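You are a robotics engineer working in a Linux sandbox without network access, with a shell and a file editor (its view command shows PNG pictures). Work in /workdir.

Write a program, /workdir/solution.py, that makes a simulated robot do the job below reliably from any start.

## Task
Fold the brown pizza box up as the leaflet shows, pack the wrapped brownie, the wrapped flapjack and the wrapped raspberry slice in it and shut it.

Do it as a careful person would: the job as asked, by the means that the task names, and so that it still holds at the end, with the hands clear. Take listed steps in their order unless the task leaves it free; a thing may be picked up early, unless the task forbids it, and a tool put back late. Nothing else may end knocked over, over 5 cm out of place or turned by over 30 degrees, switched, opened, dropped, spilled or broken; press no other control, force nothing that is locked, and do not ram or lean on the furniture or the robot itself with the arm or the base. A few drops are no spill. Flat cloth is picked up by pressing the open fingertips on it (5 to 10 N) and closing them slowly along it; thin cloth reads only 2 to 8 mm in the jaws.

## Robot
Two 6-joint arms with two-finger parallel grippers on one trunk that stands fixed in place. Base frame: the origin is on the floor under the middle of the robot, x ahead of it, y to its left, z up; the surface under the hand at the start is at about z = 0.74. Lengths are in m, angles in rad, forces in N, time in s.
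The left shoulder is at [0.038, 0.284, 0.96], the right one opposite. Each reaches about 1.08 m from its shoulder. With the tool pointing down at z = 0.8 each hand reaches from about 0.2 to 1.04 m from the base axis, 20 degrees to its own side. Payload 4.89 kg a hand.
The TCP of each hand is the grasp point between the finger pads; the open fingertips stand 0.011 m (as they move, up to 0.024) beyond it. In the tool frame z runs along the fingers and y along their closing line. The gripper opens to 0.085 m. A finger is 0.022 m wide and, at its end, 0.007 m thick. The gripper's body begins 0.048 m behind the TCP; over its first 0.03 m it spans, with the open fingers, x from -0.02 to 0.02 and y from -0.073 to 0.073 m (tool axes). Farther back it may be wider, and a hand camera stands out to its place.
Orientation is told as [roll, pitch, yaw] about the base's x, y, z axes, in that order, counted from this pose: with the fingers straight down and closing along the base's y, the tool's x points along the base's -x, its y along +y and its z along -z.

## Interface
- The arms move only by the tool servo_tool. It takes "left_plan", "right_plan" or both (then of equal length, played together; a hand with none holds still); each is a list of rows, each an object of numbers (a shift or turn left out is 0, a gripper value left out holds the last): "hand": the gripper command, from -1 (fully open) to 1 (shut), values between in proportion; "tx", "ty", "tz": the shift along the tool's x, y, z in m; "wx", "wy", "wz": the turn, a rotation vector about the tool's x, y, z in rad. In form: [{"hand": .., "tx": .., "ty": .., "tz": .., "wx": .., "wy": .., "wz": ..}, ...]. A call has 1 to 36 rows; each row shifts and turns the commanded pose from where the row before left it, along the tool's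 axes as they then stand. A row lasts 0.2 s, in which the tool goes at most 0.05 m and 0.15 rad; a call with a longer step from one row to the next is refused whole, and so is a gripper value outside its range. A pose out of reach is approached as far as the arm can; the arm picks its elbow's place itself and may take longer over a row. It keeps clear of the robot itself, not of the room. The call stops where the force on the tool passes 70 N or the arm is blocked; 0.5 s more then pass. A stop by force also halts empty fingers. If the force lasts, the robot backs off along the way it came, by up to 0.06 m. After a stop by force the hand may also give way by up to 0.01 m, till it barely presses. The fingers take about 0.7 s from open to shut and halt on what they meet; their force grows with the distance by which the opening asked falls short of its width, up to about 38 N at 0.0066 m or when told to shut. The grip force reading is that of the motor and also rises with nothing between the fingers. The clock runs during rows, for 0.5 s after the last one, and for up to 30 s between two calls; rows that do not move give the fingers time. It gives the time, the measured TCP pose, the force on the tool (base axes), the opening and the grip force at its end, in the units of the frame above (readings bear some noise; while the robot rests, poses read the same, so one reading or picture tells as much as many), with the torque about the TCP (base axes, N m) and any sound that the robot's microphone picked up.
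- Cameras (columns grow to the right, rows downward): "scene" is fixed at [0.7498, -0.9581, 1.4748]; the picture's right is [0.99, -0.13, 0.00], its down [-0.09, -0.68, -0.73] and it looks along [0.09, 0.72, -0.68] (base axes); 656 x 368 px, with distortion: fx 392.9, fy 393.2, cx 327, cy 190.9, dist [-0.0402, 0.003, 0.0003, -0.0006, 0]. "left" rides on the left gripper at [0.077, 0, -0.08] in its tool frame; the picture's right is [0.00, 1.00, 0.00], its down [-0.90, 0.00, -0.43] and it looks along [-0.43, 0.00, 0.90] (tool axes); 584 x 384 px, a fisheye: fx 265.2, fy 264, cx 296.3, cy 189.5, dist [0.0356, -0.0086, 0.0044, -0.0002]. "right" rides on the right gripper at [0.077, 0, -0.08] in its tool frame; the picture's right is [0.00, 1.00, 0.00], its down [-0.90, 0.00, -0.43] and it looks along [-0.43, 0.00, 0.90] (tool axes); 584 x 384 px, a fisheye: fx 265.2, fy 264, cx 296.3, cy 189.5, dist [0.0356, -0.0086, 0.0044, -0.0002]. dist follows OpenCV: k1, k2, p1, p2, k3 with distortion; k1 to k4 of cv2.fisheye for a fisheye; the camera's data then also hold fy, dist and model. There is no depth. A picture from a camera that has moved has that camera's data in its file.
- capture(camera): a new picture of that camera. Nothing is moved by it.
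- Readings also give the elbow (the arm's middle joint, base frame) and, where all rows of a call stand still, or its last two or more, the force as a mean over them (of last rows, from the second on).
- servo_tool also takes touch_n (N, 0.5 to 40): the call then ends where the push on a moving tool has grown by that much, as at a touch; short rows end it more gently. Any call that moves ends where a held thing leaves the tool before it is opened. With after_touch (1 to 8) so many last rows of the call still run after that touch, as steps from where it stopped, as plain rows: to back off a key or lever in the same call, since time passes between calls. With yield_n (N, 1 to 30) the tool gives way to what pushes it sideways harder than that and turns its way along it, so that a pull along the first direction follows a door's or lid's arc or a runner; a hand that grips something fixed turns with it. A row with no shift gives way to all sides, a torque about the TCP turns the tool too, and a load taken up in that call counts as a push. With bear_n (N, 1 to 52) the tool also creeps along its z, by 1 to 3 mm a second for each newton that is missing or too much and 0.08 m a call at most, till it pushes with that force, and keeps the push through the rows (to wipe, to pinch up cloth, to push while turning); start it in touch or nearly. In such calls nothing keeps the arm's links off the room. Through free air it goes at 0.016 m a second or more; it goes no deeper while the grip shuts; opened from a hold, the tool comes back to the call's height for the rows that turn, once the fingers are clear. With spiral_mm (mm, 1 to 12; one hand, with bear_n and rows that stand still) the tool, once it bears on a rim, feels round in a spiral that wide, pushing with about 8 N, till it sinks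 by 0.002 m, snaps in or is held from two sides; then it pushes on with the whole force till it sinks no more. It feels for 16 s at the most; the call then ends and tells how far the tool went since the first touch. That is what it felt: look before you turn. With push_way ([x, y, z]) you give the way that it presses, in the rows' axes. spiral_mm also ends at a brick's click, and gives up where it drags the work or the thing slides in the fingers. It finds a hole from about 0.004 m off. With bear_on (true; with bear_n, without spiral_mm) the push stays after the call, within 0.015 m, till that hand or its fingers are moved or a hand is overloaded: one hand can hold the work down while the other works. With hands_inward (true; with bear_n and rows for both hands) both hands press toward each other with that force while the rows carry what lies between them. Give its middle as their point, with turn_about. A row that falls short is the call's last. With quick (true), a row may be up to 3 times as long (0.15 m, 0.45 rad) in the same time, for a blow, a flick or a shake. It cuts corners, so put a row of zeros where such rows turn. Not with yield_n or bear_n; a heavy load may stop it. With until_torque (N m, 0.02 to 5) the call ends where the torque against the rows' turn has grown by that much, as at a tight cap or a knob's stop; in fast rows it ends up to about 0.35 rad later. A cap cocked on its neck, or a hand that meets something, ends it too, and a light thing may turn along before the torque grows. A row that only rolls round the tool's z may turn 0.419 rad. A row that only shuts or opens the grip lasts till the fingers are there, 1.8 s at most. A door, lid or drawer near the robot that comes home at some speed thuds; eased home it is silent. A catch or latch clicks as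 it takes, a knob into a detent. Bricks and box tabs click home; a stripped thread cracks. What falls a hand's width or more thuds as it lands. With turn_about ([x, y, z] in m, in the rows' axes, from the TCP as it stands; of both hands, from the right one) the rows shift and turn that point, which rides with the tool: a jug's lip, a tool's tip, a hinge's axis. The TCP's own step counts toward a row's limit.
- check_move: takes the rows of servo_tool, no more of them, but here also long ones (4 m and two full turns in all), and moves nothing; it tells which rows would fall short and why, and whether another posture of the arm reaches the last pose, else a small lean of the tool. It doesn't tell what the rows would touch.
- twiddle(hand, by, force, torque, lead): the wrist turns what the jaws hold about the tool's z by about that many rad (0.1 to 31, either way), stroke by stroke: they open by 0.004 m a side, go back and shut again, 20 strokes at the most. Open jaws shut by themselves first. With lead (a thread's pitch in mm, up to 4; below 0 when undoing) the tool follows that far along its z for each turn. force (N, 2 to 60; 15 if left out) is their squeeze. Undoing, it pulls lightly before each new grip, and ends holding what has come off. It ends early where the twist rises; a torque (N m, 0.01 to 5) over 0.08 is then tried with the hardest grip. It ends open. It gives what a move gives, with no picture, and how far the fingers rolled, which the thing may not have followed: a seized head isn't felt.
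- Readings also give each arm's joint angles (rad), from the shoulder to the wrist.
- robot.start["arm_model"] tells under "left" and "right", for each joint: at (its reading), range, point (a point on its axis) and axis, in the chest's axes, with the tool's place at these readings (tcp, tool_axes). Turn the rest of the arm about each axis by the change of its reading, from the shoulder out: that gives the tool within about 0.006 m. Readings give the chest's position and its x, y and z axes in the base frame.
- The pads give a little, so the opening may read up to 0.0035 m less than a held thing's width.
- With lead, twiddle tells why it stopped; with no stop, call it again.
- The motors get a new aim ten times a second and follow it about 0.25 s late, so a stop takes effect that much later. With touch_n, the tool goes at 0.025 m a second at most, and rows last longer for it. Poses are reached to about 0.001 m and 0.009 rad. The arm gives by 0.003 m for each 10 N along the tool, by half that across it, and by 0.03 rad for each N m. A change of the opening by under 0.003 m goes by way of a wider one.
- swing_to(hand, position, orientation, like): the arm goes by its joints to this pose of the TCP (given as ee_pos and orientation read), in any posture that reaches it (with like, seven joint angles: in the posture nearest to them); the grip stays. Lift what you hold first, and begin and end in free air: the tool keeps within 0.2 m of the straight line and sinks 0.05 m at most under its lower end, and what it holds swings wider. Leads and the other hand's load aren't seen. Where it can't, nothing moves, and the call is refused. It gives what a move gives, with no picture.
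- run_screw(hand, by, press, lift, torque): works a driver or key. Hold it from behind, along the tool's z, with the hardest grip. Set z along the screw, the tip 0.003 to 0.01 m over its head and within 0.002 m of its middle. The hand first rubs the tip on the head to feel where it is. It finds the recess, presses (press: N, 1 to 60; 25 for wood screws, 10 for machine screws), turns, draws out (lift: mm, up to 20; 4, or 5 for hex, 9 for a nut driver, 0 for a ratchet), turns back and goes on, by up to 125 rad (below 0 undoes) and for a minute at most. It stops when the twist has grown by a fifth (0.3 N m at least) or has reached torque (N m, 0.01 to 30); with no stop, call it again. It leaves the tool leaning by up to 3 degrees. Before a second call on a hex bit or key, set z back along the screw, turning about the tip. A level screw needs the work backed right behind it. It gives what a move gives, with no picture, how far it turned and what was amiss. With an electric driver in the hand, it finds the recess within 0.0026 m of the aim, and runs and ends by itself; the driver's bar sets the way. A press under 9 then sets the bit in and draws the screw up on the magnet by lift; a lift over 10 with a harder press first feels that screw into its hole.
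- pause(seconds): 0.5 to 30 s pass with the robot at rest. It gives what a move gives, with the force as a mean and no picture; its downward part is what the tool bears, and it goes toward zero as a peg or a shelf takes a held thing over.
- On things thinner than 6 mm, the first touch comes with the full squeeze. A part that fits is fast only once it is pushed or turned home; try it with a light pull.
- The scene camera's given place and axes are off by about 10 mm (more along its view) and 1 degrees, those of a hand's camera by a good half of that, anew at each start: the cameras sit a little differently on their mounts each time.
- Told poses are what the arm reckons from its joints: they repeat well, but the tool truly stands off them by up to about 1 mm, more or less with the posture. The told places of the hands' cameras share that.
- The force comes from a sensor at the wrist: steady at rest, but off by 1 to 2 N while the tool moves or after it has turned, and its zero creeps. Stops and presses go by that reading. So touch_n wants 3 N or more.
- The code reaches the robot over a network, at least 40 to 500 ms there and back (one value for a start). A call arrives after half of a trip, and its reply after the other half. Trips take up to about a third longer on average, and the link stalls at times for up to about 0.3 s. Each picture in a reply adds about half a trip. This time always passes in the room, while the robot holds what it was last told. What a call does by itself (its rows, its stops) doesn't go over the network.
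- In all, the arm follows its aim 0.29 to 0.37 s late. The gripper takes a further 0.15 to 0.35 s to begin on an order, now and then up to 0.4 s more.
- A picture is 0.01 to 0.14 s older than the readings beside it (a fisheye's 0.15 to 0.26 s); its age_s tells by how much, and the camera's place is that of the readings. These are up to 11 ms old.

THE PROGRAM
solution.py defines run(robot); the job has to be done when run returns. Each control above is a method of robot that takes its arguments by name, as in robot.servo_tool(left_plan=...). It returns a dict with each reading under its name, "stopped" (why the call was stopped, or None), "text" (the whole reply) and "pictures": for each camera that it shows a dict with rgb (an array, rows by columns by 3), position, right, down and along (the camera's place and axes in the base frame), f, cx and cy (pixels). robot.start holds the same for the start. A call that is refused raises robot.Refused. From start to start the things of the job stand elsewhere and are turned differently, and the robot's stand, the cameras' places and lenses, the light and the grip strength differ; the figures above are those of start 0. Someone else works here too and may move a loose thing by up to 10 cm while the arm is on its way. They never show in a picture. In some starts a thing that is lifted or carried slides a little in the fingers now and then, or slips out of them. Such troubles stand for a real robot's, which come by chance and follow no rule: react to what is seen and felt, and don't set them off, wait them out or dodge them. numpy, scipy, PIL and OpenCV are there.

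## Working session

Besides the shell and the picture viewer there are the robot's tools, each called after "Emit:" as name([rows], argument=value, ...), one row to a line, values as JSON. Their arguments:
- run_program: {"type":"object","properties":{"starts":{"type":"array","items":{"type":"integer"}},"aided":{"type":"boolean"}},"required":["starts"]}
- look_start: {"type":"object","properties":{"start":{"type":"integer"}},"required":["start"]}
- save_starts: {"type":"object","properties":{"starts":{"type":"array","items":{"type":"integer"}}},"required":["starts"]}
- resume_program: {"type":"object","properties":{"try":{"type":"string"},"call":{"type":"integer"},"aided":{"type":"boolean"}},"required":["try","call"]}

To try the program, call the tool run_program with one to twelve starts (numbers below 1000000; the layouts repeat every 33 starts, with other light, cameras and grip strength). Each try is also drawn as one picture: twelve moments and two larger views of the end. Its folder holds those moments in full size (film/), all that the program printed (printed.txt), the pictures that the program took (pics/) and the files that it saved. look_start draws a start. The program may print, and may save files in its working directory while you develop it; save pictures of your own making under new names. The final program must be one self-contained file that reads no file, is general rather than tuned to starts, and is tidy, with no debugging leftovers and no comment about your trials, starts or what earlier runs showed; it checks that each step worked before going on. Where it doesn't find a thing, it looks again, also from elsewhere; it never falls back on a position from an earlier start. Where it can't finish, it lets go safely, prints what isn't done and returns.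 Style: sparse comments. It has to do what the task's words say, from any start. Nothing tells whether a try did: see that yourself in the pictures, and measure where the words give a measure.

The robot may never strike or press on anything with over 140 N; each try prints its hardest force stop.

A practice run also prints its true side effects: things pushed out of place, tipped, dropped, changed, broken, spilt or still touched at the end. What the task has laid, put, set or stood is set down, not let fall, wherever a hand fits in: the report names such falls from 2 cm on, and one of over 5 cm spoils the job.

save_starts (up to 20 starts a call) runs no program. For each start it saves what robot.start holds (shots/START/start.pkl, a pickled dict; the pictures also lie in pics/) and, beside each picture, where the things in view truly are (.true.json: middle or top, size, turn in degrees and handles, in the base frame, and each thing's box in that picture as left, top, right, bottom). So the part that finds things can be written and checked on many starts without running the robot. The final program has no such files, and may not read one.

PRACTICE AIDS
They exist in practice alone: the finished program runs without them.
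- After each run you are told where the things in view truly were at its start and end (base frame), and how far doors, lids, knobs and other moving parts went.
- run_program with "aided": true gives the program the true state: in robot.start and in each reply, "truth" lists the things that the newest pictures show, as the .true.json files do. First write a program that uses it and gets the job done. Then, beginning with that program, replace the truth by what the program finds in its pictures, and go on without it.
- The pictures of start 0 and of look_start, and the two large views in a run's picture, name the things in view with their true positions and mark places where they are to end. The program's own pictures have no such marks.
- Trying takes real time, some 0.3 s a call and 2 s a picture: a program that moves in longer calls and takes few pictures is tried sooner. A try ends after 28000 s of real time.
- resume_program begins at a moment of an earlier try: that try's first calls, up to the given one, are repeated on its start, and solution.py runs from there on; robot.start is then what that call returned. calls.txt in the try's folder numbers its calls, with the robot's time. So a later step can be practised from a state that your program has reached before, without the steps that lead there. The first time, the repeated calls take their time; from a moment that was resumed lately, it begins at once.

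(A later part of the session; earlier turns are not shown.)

View /workdir/runs/038_start22/film.png

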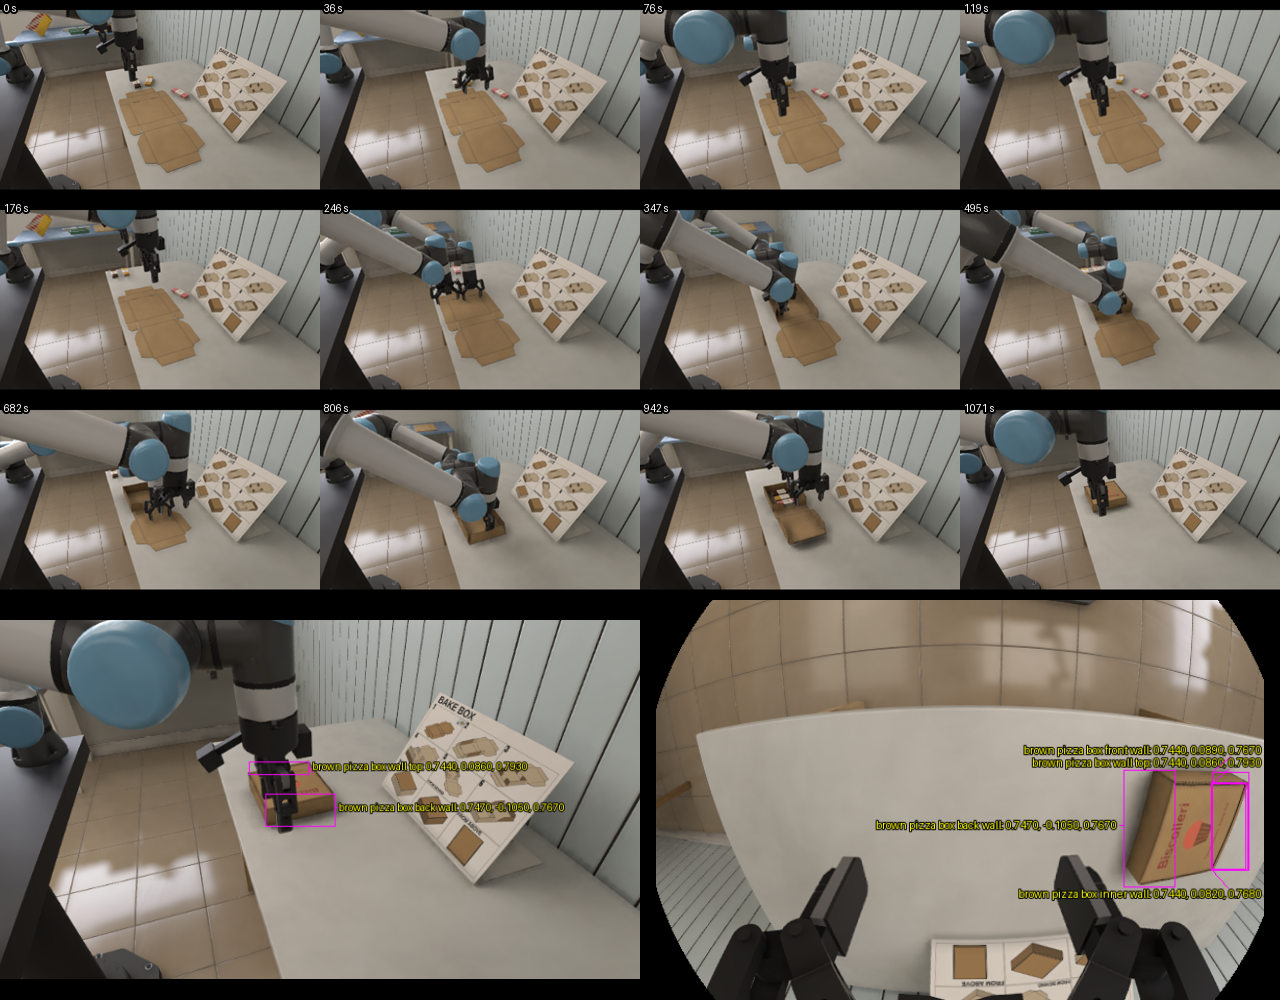

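```bash
cd /workdir && cat mk.sh && wc -l dev/*.py && cat dev/core.py dev/main.py
```

```text
#!/bin/bash
# mk.sh final | mk.sh dev [LAST] [RUN STEP]
cd /workdir/dev; P="core.py model.py sight.py scene.py handle.py fold.py main.py"
if [ "$1" = final ]; then cat $P > ../solution.py; else
 { cat $P; echo; echo "LAST = ${2:-99}"; if [ -n "$3" ]; then echo "RESUME = ('$3', $4)"; grep "== step $4 " ../runs/$3/log.txt >&2; else echo "RESUME = None"; fi; cat aid.py; } > ../solution.py; fi
python3 -m py_compile ../solution.py && wc -l ../solution.py
   93 dev/aid.py
  217 dev/core.py
  272 dev/fold.py
  242 dev/handle.py
   68 dev/main.py
  125 dev/model.py
  136 dev/scene.py
  198 dev/sight.py
 1351 total
"""Folds the pizza box, packs the three bars in it and shuts it."""
import cv2
import numpy as np
from scipy.optimize import least_squares
from scipy.spatial import cKDTree
from scipy.spatial.transform import Rotation

MM = 1e-3
UP = np.array([0.0, 0.0, 1.0])
HANDS = ("left", "right")
OUTWARD = {"left": 1, "right": -1}
DOWN = np.diag([-1.0, 1.0, -1.0])
SHIFT, TURN = ("tx", "ty", "tz"), ("wx", "wy", "wz")
OPEN = 85.2


class Trouble(Exception):
    """A step that could not be done."""


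def spin(vector):
    return Rotation.from_rotvec(vector).as_matrix()


def unit(degrees):
    a = np.radians(degrees)
    return np.array([np.cos(a), np.sin(a)])


def direction(vector):
    return float(np.degrees(np.arctan2(vector[1], vector[0])))


def wrap(degrees, period=360.0):
    return (degrees + period / 2) % period - period / 2


def attitude(camera, lean=(0.0, 0.0)):
    """Tool axes: fingers down, the camera toward that bearing, the top leaning so many degrees to x and y."""
    tilt = spin(np.radians([-lean[1], lean[0], 0.0]))
    return tilt @ spin(UP * np.radians(camera - 180.0)) @ DOWN


def bearings(axes):
    """The inverse of attitude."""
    top = -axes[:, 2]
    level = np.hypot(top[0], top[1])
    lean = np.degrees(np.arctan2(level, top[2])) * top[:2] / max(level, 1e-9)
    side = spin(np.radians([lean[1], -lean[0], 0.0])) @ axes[:, 0]
    return direction(side) % 360.0, lean


def finger_reach(gap):
    """How far the fingertips stand beyond the TCP at an opening, in mm."""
    return float(np.interp(gap, [0, 8, 21, 32, 43, 54, 64, 75, OPEN],
                           [24.1, 24.6, 24.3, 23.6, 22.4, 20.5, 18.2, 15.0, 11.1]))


def grip_command(gap):
    return float(np.interp(gap, [0, 7.7, 21.3, 43.2, 64.4, OPEN], [1, 0.8, 0.5, 0, -0.5, -1]))


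class Frame:
    """A place and heading on the table; its points are in mm."""

    def __init__(self, x, y, heading, z):
        self.origin, self.heading = np.array([x, y, z], float), float(heading)
        self.axes = spin(UP * np.radians(heading))

    def world(self, point):
        return self.origin + MM * np.asarray(point, float) @ self.axes.T

    def local(self, point):
        return (np.asarray(point) - self.origin) @ self.axes / MM

    def shifted(self, dx, dy, dz=0.0):
        x, y, z = self.world([dx, dy, dz])
        return Frame(x, y, self.heading, z)

    def toward(self, other, share):
        x, y, z = self.origin + share * (other.origin - self.origin)
        return Frame(x, y, self.heading + share * (other.heading - self.heading), z)

    def apart(self, other):
        return np.linalg.norm((other.origin - self.origin)[:2]) / MM

    def pose(self, point, camera, lean=(0.0, 0.0), gap=0.0, pad=(0.0, 0.0)):
        """The hand with its fingertips' middle at the point, or with the tip of the pad that lies toward `pad`."""
        axes = self.axes @ attitude(camera, lean)
        side = np.sign(np.round((self.axes @ [*pad, 0.0]) @ axes[:, 1], 6))
        return self.world(point) - MM * axes @ [0.0, side * gap / 2, finger_reach(gap)], axes, gap


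class Arms:
    """Turns poses into servo rows and keeps track of the commanded poses."""

    def __init__(self, robot):
        self.robot, self.reply = robot, robot.start
        self.aim = {hand: self.pose(hand) for hand in HANDS}
        self.gap = {hand: OPEN for hand in HANDS}
        self.bearing, self.clicks = set(), 0

    def pose(self, hand):
        turn = Rotation.from_euler("xyz", self.reply[hand + "_orientation"]).as_matrix()
        return np.array(self.reply[hand + "_ee_pos"]), turn @ DOWN

    def tip(self, hand):
        place, axes = self.pose(hand)
        return place + MM * finger_reach(self.width(hand)) * axes[:, 2]

    def take(self, reply):
        self.reply = reply
        self.clicks += sum(line.count("click") for line in reply["text"].splitlines() if line.startswith("heard"))

    def force(self, hand):
        return np.array(self.reply[hand + "_ft_force"])

    def width(self, hand):
        return self.reply[hand + "_grip_width"] / MM

    def rows(self, hand, way, step, turn):
        place, axes = self.aim[hand]
        rows = []
        for goal, goal_axes, gap in way:
            twist = Rotation.from_matrix(axes.T @ goal_axes).as_rotvec()
            count = int(np.ceil(max(np.linalg.norm(goal - place) / step, np.linalg.norm(twist) / turn, 1e-6)))
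            for _ in range(count):
                row = dict(zip(SHIFT + TURN, map(float, [*(axes.T @ (goal - place) / count), *(twist / count)])))
                if gap is not None and gap != self.gap[hand]:
                    row["hand"], self.gap[hand] = grip_command(gap), gap
                rows.append(row)
                axes = axes @ spin(twist / count)
            place = goal
        return rows

    def send(self, hand, rows, **options):
        self.take(self.robot.servo_tool(**{hand + "_plan": rows}, **options))
        self.bearing.discard(hand)
        place, axes = self.aim[hand]
        for row in rows:
            place = place + axes @ [row.get(key, 0.0) for key in SHIFT]
            axes = axes @ spin([row.get(key, 0.0) for key in TURN])
        self.aim[hand] = self.pose(hand) if self.reply["stopped"] else (place, axes)
        return not self.reply["stopped"]

    def follow(self, hand, way, step=0.045, turn=0.14, **options):
        """Go through the poses; False if a call was stopped."""
        rows = self.rows(hand, way, step, turn)
        return all(self.send(hand, rows[i:i + 36], **options) for i in range(0, len(rows), 36))

    def shift(self, hand, by, gap=None, **options):
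        place, axes = self.aim[hand]
        return self.follow(hand, [(place + np.asarray(by), axes, gap)], **options)

    def settle(self, hand):
        """In free air: take the pose as read for the commanded one."""
        self.send(hand, [{}, {}])
        self.aim[hand] = self.pose(hand)

    def grip(self, hand, gap):
        self.gap[hand] = gap
        self.send(hand, [{"hand": grip_command(gap)}, {}, {}])

    def wait(self, seconds):
        self.take(self.robot.pause(seconds=seconds))

    def lower(self, hand, pose, newtons=8, step=0.005):
        """Gently down to the pose; gives by how many mm a touch stopped the hand short of it."""
        self.follow(hand, [pose], step=step, touch_n=newtons)
        return (self.pose(hand)[0][2] - pose[0][2]) / MM

    def bear(self, hand, newtons, way=None, **options):
        """Press down, and keep pressing along the way, or with none while the other hand works."""
        down = (self.aim[hand][1].T @ -UP).tolist()
        if way:
            self.follow(hand, way, bear_n=newtons, push_way=down, **options)
        else:
            self.send(hand, [{}] * 6, bear_n=newtons, bear_on=True, push_way=down)
        self.aim[hand] = self.pose(hand)
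        self.bearing.add(hand)

    def rise(self, hand, height):
        """Straight up till the TCP is at least that high."""
        bore = hand in self.bearing
        climb = height - self.aim[hand][0][2]
        if climb > 0.002 and not self.shift(hand, UP * climb):
            self.shift(hand, UP * (height - self.aim[hand][0][2]))
        if bore:
            self.settle(hand)

    def travel(self, hand, pose, height):
        """Up to that height, across without winding up the wrist, and down to the pose."""
        goal, goal_axes, gap = pose
        if hand in self.bearing:
            self.rise(hand, height)
        for _ in range(3):
            place, axes = self.aim[hand]
            start = np.array([*place[:2], max(place[2], height)])
            end = np.array([*goal[:2], max(goal[2], height)])
            (camera, lean), (goal_camera, goal_lean) = bearings(axes), bearings(goal_axes)
            swing = np.hypot(goal_camera - camera, np.linalg.norm(goal_lean - lean))
            count = int(np.ceil(max(np.linalg.norm(end - start) / 0.044, swing / 7.5, 1)))
            way = [(start, axes, None)]
            for u in np.linspace(0, 1, count + 1)[1:]:
                way.append((start + u * (end - start),
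                            attitude(camera + u * (goal_camera - camera), lean + u * (goal_lean - lean)), gap))
            if self.follow(hand, way + [pose]):
                miss = np.linalg.norm(self.pose(hand)[0] - goal)
                if 0.0008 < miss < 0.006:
                    self.aim[hand] = self.pose(hand)[0], self.aim[hand][1]
                    self.follow(hand, [pose])
                if np.linalg.norm(self.pose(hand)[0] - goal) < 0.002:
                    return
            elif np.linalg.norm(self.force(hand)) > 15:
                break
            self.settle(hand)
        raise Trouble(f"the {hand} hand did not get to {np.round(goal, 3)}")


class Job:
    TRAY_Y, LID_Y = -0.075, 0.0

    def __init__(self, robot):
        self.scene = scene = Scene(robot)
        self.arms, self.handling = scene.arms, Handling(scene)
        folding, ends = Folding(scene), (-1, 1)
        self.steps = [
            ("find the blank", None, scene.survey),
            ("find the bars", None, scene.find_bars, list(SLOTS)),
            *[("fold the sides up", self.TRAY_Y, folding.side, sx) for sx in ends],
            *[("turn the ears in", self.TRAY_Y, folding.ear, sx, sy) for sy in ends for sx in ends],
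            ("fold the front wall up", self.TRAY_Y, folding.front),
            ("lock the inner wall", self.TRAY_Y, folding.roll),
            *[("fold the wings up", self.LID_Y, folding.wing, sx) for sx in ends],
            ("fold the flap up", self.LID_Y, folding.flap),
            *[("pack the " + name, self.LID_Y, self.handling.pack, name) for name in SLOTS],
            ("raise the lid", self.LID_Y, folding.lift),
            ("bend the lid over", None, folding.crease),
            ("shut the lid", None, folding.shut)]

    def let_go(self):
        """Put down what is held and lift both hands clear."""
        arms, scene = self.arms, self.scene
        if scene.held:
            self.handling.put_aside()
        for hand in HANDS:
            if 1 < arms.width(hand) < 30:
                arms.grip(hand, 36)
            arms.rise(hand, scene.air(200))
            arms.settle(hand)

    def attempt(self, title, place, step, *args):
        scene = self.scene
        for tries in range(5):
            try:
                if tries:
                    self.let_go()
                    if scene.bars:
                        scene.find_box()
                        scene.find_bars(set(SLOTS) - set(scene.packed))
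                if place is not None:
                    self.handling.arrange(place)
                step(*args)
                return True
            except (Trouble, scene.robot.Refused) as trouble:
                print(f"Could not {title} yet: {trouble}.")
        return False

    def work(self, first=0):
        for index in range(first, len(self.steps)):
            if not self.attempt(*self.steps[index]):
                print("Not done:", ", ".join(dict.fromkeys(step[0] for step in self.steps[index:])) + ".")
                break
        else:
            print("The box is folded, packed and shut.")
        try:
            self.let_go()
            for hand in HANDS:
                self.scene.park(hand)
        except (Trouble, self.scene.robot.Refused) as trouble:
            print(f"The hands are not back: {trouble}.")


def run(robot):
    Job(robot).work()
```

```bash
cd /workdir && cat dev/scene.py dev/handle.py
```

```text
# Where a hand overlooks the table from: x, y, height, and its lean.
OVERVIEWS = {"left": [(0.70, 0.18, 0.29, (-8, 0)), (0.88, 0.10, 0.26, (-22, 7)), (0.72, -0.02, 0.25, (-5, 15))],
             "right": [(0.70, -0.28, 0.29, (-4, 0)), (0.82, -0.25, 0.26, (-15, -5)), (0.66, -0.42, 0.29, (0, -10))]}


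class Scene:
    """Keeps track of the table, the box and the bars through the hands' cameras."""

    def __init__(self, robot):
        self.robot, self.arms = robot, Arms(robot)
        self.cameras = {hand: Camera() for hand in HANDS}
        self.table, self.near, self.end = 0.74, None, None
        self.box, self.angles, self.doubts = None, {}, {}
        self.bars, self.packed, self.held = {}, [], None

    def air(self, mm=130):
        return self.table + mm * MM

    def expect(self, hinge, angle, doubt):
        self.angles[hinge], self.doubts[hinge] = angle, doubt

    def look(self, *hands):
        self.arms.wait(0.5)
        return [View(self.robot.capture(camera=hand)["pictures"][hand], self.cameras[hand], self.table) for hand in hands]

    def go(self, hand, x, y, height, lean=(0, 0), camera=180):
        pose = np.array([x, y, self.table + height]), attitude(camera, lean), OPEN
        self.arms.travel(hand, pose, self.air(170))

    def park(self, hand):
        self.go(hand, 0.62, 0.40 * OUTWARD[hand], 0.26)

    def overlook(self, hand, index):
        self.go(hand, *OVERVIEWS[hand][index])
        return self.look(hand)[0]

    def watch(self, hand, y=None):
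        """Stand by over that hand's end of the tray, with the box in sight."""
        side = OUTWARD[hand]
        pose = self.box.pose((0, 165 * side if y is None else y, 190), 180 - 90 * side, gap=OPEN)
        self.arms.travel(hand, pose, self.air(150))

    def match(self, views, guess, reach=0.0, turn=45):
        if reach:
            guess = search_box(views, guess, self.angles, self.doubts, reach, turn)
        box, share, spread = fit_box(views, guess, self.angles, self.doubts)
        return box if share > 0.45 and spread < 1.5 else None

    def check(self, *hands, slack=12):
        """Brings the box's pose up to date from where the hands are; it must not have moved by more than the slack."""
        views, was = self.look(*hands), self.box
        box = self.match(views, was) or self.match(views, was, 0.13)
        if box is None:
            raise Trouble("the box is not in sight")
        self.box = box
        if was.apart(box) + 2 * abs(wrap(box.heading - was.heading)) > slack:
            raise Trouble("the box has moved")
        return views

    def measure(self, views, hinge, low, high):
        """Takes a hinge's angle from the pictures."""
        self.angles[hinge] = hinge_angle(views, self.box, self.angles, hinge, np.arange(low, high + 1, 3))
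        return self.angles[hinge]

    def spot(self, view, names, near=None):
        """Notes the bars that the view shows, on all the table or near a place; gives their names."""
        low, high = (near[:2] - 0.12, near[:2] + 0.12) if near is not None else ((self.near, -0.3), (1.15, self.end))
        seen = set()
        for name in names:
            score, bar = search_bar(view, name, low, high, self.table)
            if score > (0.6 if near is None else 0.5):
                self.bars[name] = fit_bar(view, name, bar)
                seen.add(name)
        return seen

    def find_bars(self, names):
        missing = set(names)
        for hand, index in (("left", 0), ("left", 1), ("right", 0), ("left", 2), ("right", 1)):
            if hand == "right":
                self.park("left")
            elif index == 2:
                self.park("right")
            missing -= self.spot(self.overlook(hand, index), missing)
            if not missing:
                return
        raise Trouble("not found: the " + " and the ".join(sorted(missing)))

    def find_box(self):
        for index in range(3):
            views = [self.overlook(hand, index) for hand in ("right", "left")]
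            for guess, reach in ((self.box, 0.0), (self.box, 0.25)):
                box = self.match(views, guess, reach)
                if box:
                    self.box = box
                    return views
        raise Trouble("the box was not found")

    def feel_table(self):
        pose = lambda z: self.box.pose((0, -20, z), 180)
        self.arms.travel("right", pose(20), self.air())
        self.arms.lower("right", pose(-12), 5, 0.002)
        height = self.arms.tip("right")[2] - (CARD - 0.6) * MM
        self.arms.rise("right", self.air())
        self.arms.settle("right")
        if abs(height - self.table) > 0.01:
            raise Trouble("the blank is not where it was seen")
        self.table = self.box.origin[2] = height

    def survey(self):
        """Finds the table and the flat blank, and learns from its outline how the cameras sit."""
        cameras, views = list(self.cameras.values()), []
        for index in range(3):
            views += [self.overlook(hand, index) for hand in ("right", "left")]
            guess = search_box(views, Frame(0.8, -0.15, 0, self.table), {}, {}, 0.3, 180)
            self.box, share, _ = fit_box(views, guess, {}, {}, (20, 10, 5), cameras)
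            if share > 0.5:
                break
        else:
            raise Trouble("the blank was not found")
        self.near, self.end = table_edges(views[1], self.table)
        self.feel_table()
        x, y, _ = self.box.world((0, -85, 0))
        self.park("left")
        for camera, height, dy in ((90, 0.16, 0.05), (180, 0.22, 0.0), (270, 0.19, -0.03)):
            self.go("right", x - 0.01, y + dy, height, camera=camera)
            views += self.look("right")
        self.park("right")
        for camera, height, lean in ((180, 0.19, 10), (90, 0.21, 0), (20, 0.16, 10)):
            self.go("left", x - 0.02, max(y + 0.24, -0.06), height, (0, lean), camera)
            views += self.look("left")
        self.box, share, _ = fit_box(views, self.box, {}, {}, (10, 5, 2.5, 2.5), cameras)
        if min(fit_box([view], self.box, {}, {}, (3,))[1] for view in (views[0], views[-2])) < 0.5:
            raise Trouble("the blank has moved")
        self.near, self.end = table_edges(views[1], self.table)


SHOULDER = np.array([0.06, 0.42])
REACH = 0.885
BAR_POINTS = patch(-BAR[:2] / 2, BAR[:2] / 2)
GRIP_HEIGHT = 10.0


def stretch(point):
    """How far out the left arm has to reach."""
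    return np.linalg.norm(np.asarray(point)[..., :2] - SHOULDER, axis=-1)


def clearance(tree, points):
    """The least distance in mm from each set of points to those in the tree."""
    return np.minimum(tree.query(points[..., :2], distance_upper_bound=0.06)[0], 0.06).min(-1) / MM


class Handling:
    """Moves the bars with the left hand and slides the box with the right."""

    def __init__(self, scene):
        self.scene, self.arms = scene, scene.arms
        self.swept = []

    def obstacles(self, name, poses=(), above=-1.0):
        """The other bars, and what is over that height of the box as it stands and at these poses."""
        scene = self.scene
        card = card_points(scene.angles)
        parts = [bar.world(BAR_POINTS) for other, bar in scene.bars.items() if other != name]
        parts += [pose.world(card[card[:, 2] > above]) for pose in [scene.box, *poses]]
        return cKDTree(np.vstack(parts + [np.zeros(3)])[:, :2])

    def inset(self, points):
        """How far in mm each set of points keeps from the table's edges."""
        return np.minimum(points[..., 0] - self.scene.near, self.scene.end - points[..., 1]).min(-1) / MM

    def carry_height(self):
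        return 70.0 if self.scene.angles else 38.0

    def best_grasp(self, name):
        """Where along the bar, and how far open, the fingers have most room; None if they have none."""
        bar, tree, best = self.scene.bars[name], self.obstacles(name, above=6), (1.5, None)
        for along in (0, -14, 14, -28, 28):
            for gap in (64, 56, 50):
                finger = patch((along - 11, gap / 2), (along + 11, gap / 2 + 9), 4)
                room = clearance(tree, bar.world(np.vstack([finger, finger * [1, -1, 1]])))
                score = min(room, (gap - BAR[1]) / 2) - 0.1 * abs(along)
                if score > best[0] and stretch(bar.world((along, 0, 0))) < REACH:
                    best = score, (along, gap)
        return best[1]

    def draw(self, name):
        """Press on a bar and slide it to where it can be gripped."""
        scene, arms = self.scene, self.arms
        bar, tree = scene.bars[name], self.obstacles(name)
        points, best = bar.world(BAR_POINTS), (-np.inf, None)
        for bearing in range(0, 360, 10):
            steps = np.outer(np.arange(0.01, 0.36, 0.01), [*unit(bearing), 0])
            room = np.minimum(clearance(tree, points + steps[:, None]), self.inset(points + steps[:, None]))
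            tight = np.cumsum(np.maximum(10 - room, 0))
            beyond = np.maximum(stretch(bar.origin + steps) - REACH + 0.03, 0) / MM
            score = np.minimum(room, 25) - 0.5 * tight - beyond - 0.06 * np.linalg.norm(steps, axis=1) / MM
            if score.max() > best[0]:
                best = score.max(), steps[score.argmax()]
        spots = bar.world([(-30, 0, BAR[2]), (0, 0, BAR[2]), (30, 0, BAR[2])])
        spot = spots[np.argmin(stretch(spots) if stretch(bar.origin) > 1.0 else [1, 0, 1])]
        lean = np.interp(stretch(spot), [0.87, 0.97, 1.0, 1.03, 1.05], [0, 20, 30, 40, 46])
        inward = direction(SHOULDER - spot[:2]) % 360
        corner = 11 * np.array([*-unit(inward) * unit(lean)[0] * min(lean / 10, 1), unit(lean)[1]])
        pose = lambda z: Frame(*spot[:2], 0, spot[2]).pose(corner + UP * z, inward, lean * unit(inward))
        arms.travel("left", pose(45 if scene.angles else 25), scene.air(110))
        if abs(arms.lower("left", pose(-10), 6) - 10) < 8:
            place, axes = arms.aim["left"]
            arms.bear("left", 10, [(place, axes, None)] * 3 + [(place + best[1], axes, None)], step=0.01)
        arms.rise("left", scene.air(110))
        arms.settle("left")
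        scene.go("left", *(bar.origin + best[1])[:2] - [0.03, 0], 0.2, (-12, 0))
        if not scene.spot(scene.look("left")[0], [name]):
            scene.find_bars([name])

    def pick(self, name):
        scene, arms = self.scene, self.arms
        for _ in range(8):
            bar, grasp = scene.bars[name], self.best_grasp(name)
            if grasp is None:
                self.draw(name)
                continue
            turn = 180 + wrap(bar.heading, 180) - bar.heading
            arms.travel("left", bar.pose((grasp[0], 0, 85), turn, gap=grasp[1]), scene.air(110))
            view = scene.look("left")[0]
            if not scene.spot(view, [name], bar.origin):
                scene.find_bars([name])
                continue
            scene.spot(view, set(scene.bars) - {name, *scene.packed}, bar.origin)
            grasp = self.best_grasp(name)
            if grasp is None or bar.apart(scene.bars[name]) > 20:
                continue
            bar, (along, gap) = scene.bars[name], grasp
            turn = bearings(arms.aim["left"][1])[0] - bar.heading
            turn = 180 * round(turn / 180)
            base = CARD if self.in_tray(bar) else 0.0
            arms.travel("left", bar.pose((along, 0, 62 if scene.angles else 34), turn, gap=gap), scene.air(50))
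            if arms.lower("left", (*bar.pose((along, 0, base + GRIP_HEIGHT), turn, gap=BAR[1])[:2], gap)) < 4:
                arms.grip("left", 33)
                if arms.width("left") < 35:
                    arms.grip("left", 15)
                if 18 < arms.width("left") < 46:
                    scene.held = name, along * round(np.cos(np.radians(turn - 180))), arms.width("left")
                    return
                arms.grip("left", gap)
            arms.rise("left", scene.air(110))
            arms.settle("left")
        raise Trouble(f"the {name} could not be picked up")

    def in_tray(self, bar):
        return "top" in self.scene.angles and bool(np.all(np.abs(self.scene.box.local(bar.origin)[:2]) < SIDE_X))

    def hand_over(self, place, height):
        """The hand's pose that has the held bar's bottom so high over that place."""
        _, along, width = self.scene.held
        return *place.pose((along, 0, GRIP_HEIGHT + height), 180, gap=width)[:2], None

    def carry(self, place):
        name, _, width = self.scene.held
        pose = self.hand_over(place, self.carry_height())
        self.arms.travel("left", pose, pose[0][2])
        if self.arms.width("left") < width - 3:
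            self.scene.held = None
            raise Trouble(f"the {name} slipped out of the fingers")

    def set_down(self, place, gap):
        """Lower the held bar till it stands, and let go."""
        scene, arms = self.scene, self.arms
        name, _, width = scene.held
        short = arms.lower("left", self.hand_over(place, -4), 6) - 4
        if arms.width("left") < width - 3:
            scene.held = None
            raise Trouble(f"the {name} slipped out of the fingers")
        if short > 16:
            arms.rise("left", self.hand_over(place, self.carry_height())[0][2])
            raise Trouble(f"something is in the way of the {name}")
        arms.grip("left", gap)
        scene.held, scene.bars[name] = None, place
        arms.rise("left", scene.air(110))
        arms.settle("left")

    def put_aside(self):
        """Set the held bar down on a free spot of the table."""
        scene, name = self.scene, self.scene.held[0]
        tree, best = self.obstacles(name, self.swept), (-np.inf, None)
        spots = grid((scene.near + 0.03, 0.0), (0.96, scene.end - 0.02), 0.01, scene.table).reshape(-1, 3)
        spots = spots[stretch(spots) < REACH - 0.02]
        way = np.linalg.norm((spots - self.arms.pose("left")[0])[:, :2], axis=1) / MM
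        for heading in (0, -45, 45, -90):
            points = spots[:, None] + Frame(0, 0, heading, 0).world(patch(-BAR[:2] / 2, BAR[:2] / 2, 12))
            room = np.minimum(np.minimum(clearance(tree, points) - 10, self.inset(points)), 25)
            score = room - 0.01 * way + 0.02 * (spots[:, 1] - spots[:, 0]) / MM
            if score.max() > best[0]:
                best = score.max(), Frame(*spots[score.argmax(), :2], heading, scene.table)
        self.carry(best[1])
        self.set_down(best[1], 56)

    def legs(self, goal):
        """The box's poses on its way there; a big turn swings the lid over the robot's side, where there is room."""
        box = self.scene.box
        goal = Frame(*goal.origin[:2], box.heading + 270 - (box.heading - 90) % 360, goal.origin[2])
        if abs(goal.heading - box.heading) < 60:
            return [box, goal]
        pivot = Frame(self.scene.near + 0.12, min(box.origin[1], -0.22), box.heading, goal.origin[2])
        pivot = pivot if pivot.apart(box) > 25 else box
        return [box, *([] if pivot is box else [pivot]), Frame(*pivot.origin[:2], goal.heading, goal.origin[2]), goal]

    def clear(self, legs):
        """Move the bars out of the way of the box and of the fingers round it."""
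        scene, card = self.scene, card_points(self.scene.angles)
        self.swept = [a.toward(b, u) for a, b in zip(legs, legs[1:])
                      for u in np.linspace(0, 1, 2 + int(a.apart(b) / 25 + abs(a.heading - b.heading) / 8))]
        trees = [cKDTree(pose.world(card)[:, :2]) for pose in self.swept]
        loose = [name for name, bar in scene.bars.items() if not self.in_tray(bar)]
        for name in sorted(loose, key=lambda name: stretch(scene.bars[name].origin)):
            room = [clearance(tree, scene.bars[name].world(BAR_POINTS)) for tree in trees]
            if room[-1] < 22 or min(room) < min(10, room[0] - 1):
                self.pick(name)
                self.put_aside()

    def slide(self, goal):
        """Press on the box with both fingertips and take it to that pose."""
        scene, arms = self.scene, self.arms
        start, spot = scene.box, (0, -235 if any(map(self.in_tray, scene.bars.values())) else -30)
        middle, way = (start.heading + goal.heading) / 2, (goal.origin - start.origin)[:2] / MM

        def cost(camera):
            bearing = wrap(camera + middle - 200)
            return abs(way @ unit(bearing + 290)) + 0.1 * abs(bearing) + 1000 * (abs(bearing) + abs(middle - goal.heading) > 130)

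        camera = min(range(0, 360, 90 if scene.angles else 15), key=cost)
        arms.travel("right", start.pose((*spot, 70), camera, gap=OPEN), scene.air(110))
        scene.check("right", "left", slack=20)
        start = Frame(*scene.box.origin[:2], start.heading + wrap(scene.box.heading - start.heading), scene.table)
        if arms.lower("right", start.pose((*spot, 0), camera, gap=OPEN)) > CARD + 6:
            raise Trouble("something is in the way on the box")
        # The fingers give before the box follows, so the hand goes a little farther.
        way, turn = (goal.origin - start.origin)[:2], goal.heading - start.heading
        beyond = Frame(*goal.origin[:2] + way * min(1.0, 0.04 + 5 / (start.apart(goal) + 1e-6)),
                       goal.heading + np.clip(turn, -3.5, 3.5), scene.table)
        path = [start.toward(beyond, u).pose((*spot, 1), camera, gap=OPEN) for u in [0, 0, 0, *np.linspace(0, 1, 9), 1]]
        arms.bear("right", 20, path, step=0.01, turn=0.06)
        arms.rise("right", scene.air(110))
        scene.box = Frame(*goal.origin[:2], wrap(goal.heading), scene.table)

    def arrange(self, y):
        """Bring the box square before the robot, at that y, with room round it."""
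        scene = self.scene
        goal = Frame(max(0.735, scene.near + 0.095), y, 0, scene.table)
        for off, askew in [(24, 6)] + [(12, 3.5)] * 3 + [(20, 5)] * 4:
            placed = scene.box.apart(goal) < off and abs(scene.box.heading) < askew
            legs = [scene.box] * 2 if placed else self.legs(goal)
            self.clear(legs)
            if placed:
                return
            scene.go("left", *OVERVIEWS["left"][0])
            self.slide(legs[1])
            scene.find_box()
        raise Trouble("the box could not be moved into place")

    def pack(self, name):
        scene = self.scene
        scene.watch("right", -200)
        self.pick(name)
        slot = lambda: scene.box.shifted(0, SLOTS[name], CARD)
        self.carry(slot())
        scene.check("left", "right", slack=30)
        self.carry(slot())
        self.set_down(slot(), 47)
        self.arms.travel("left", scene.box.pose((0, SLOTS[name], 130), 180, gap=OPEN), scene.air(110))
        if not scene.spot(scene.look("left")[0], [name], scene.box.origin):
            raise Trouble(f"the {name} is not seen in the tray")
        x, y, _ = np.abs(slot().local(scene.bars[name].world(BAR_POINTS))).max(0) - BAR / 2
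        if x > 22 or y > 9:
            raise Trouble(f"the {name} lies askew")
        scene.packed.append(name)
```

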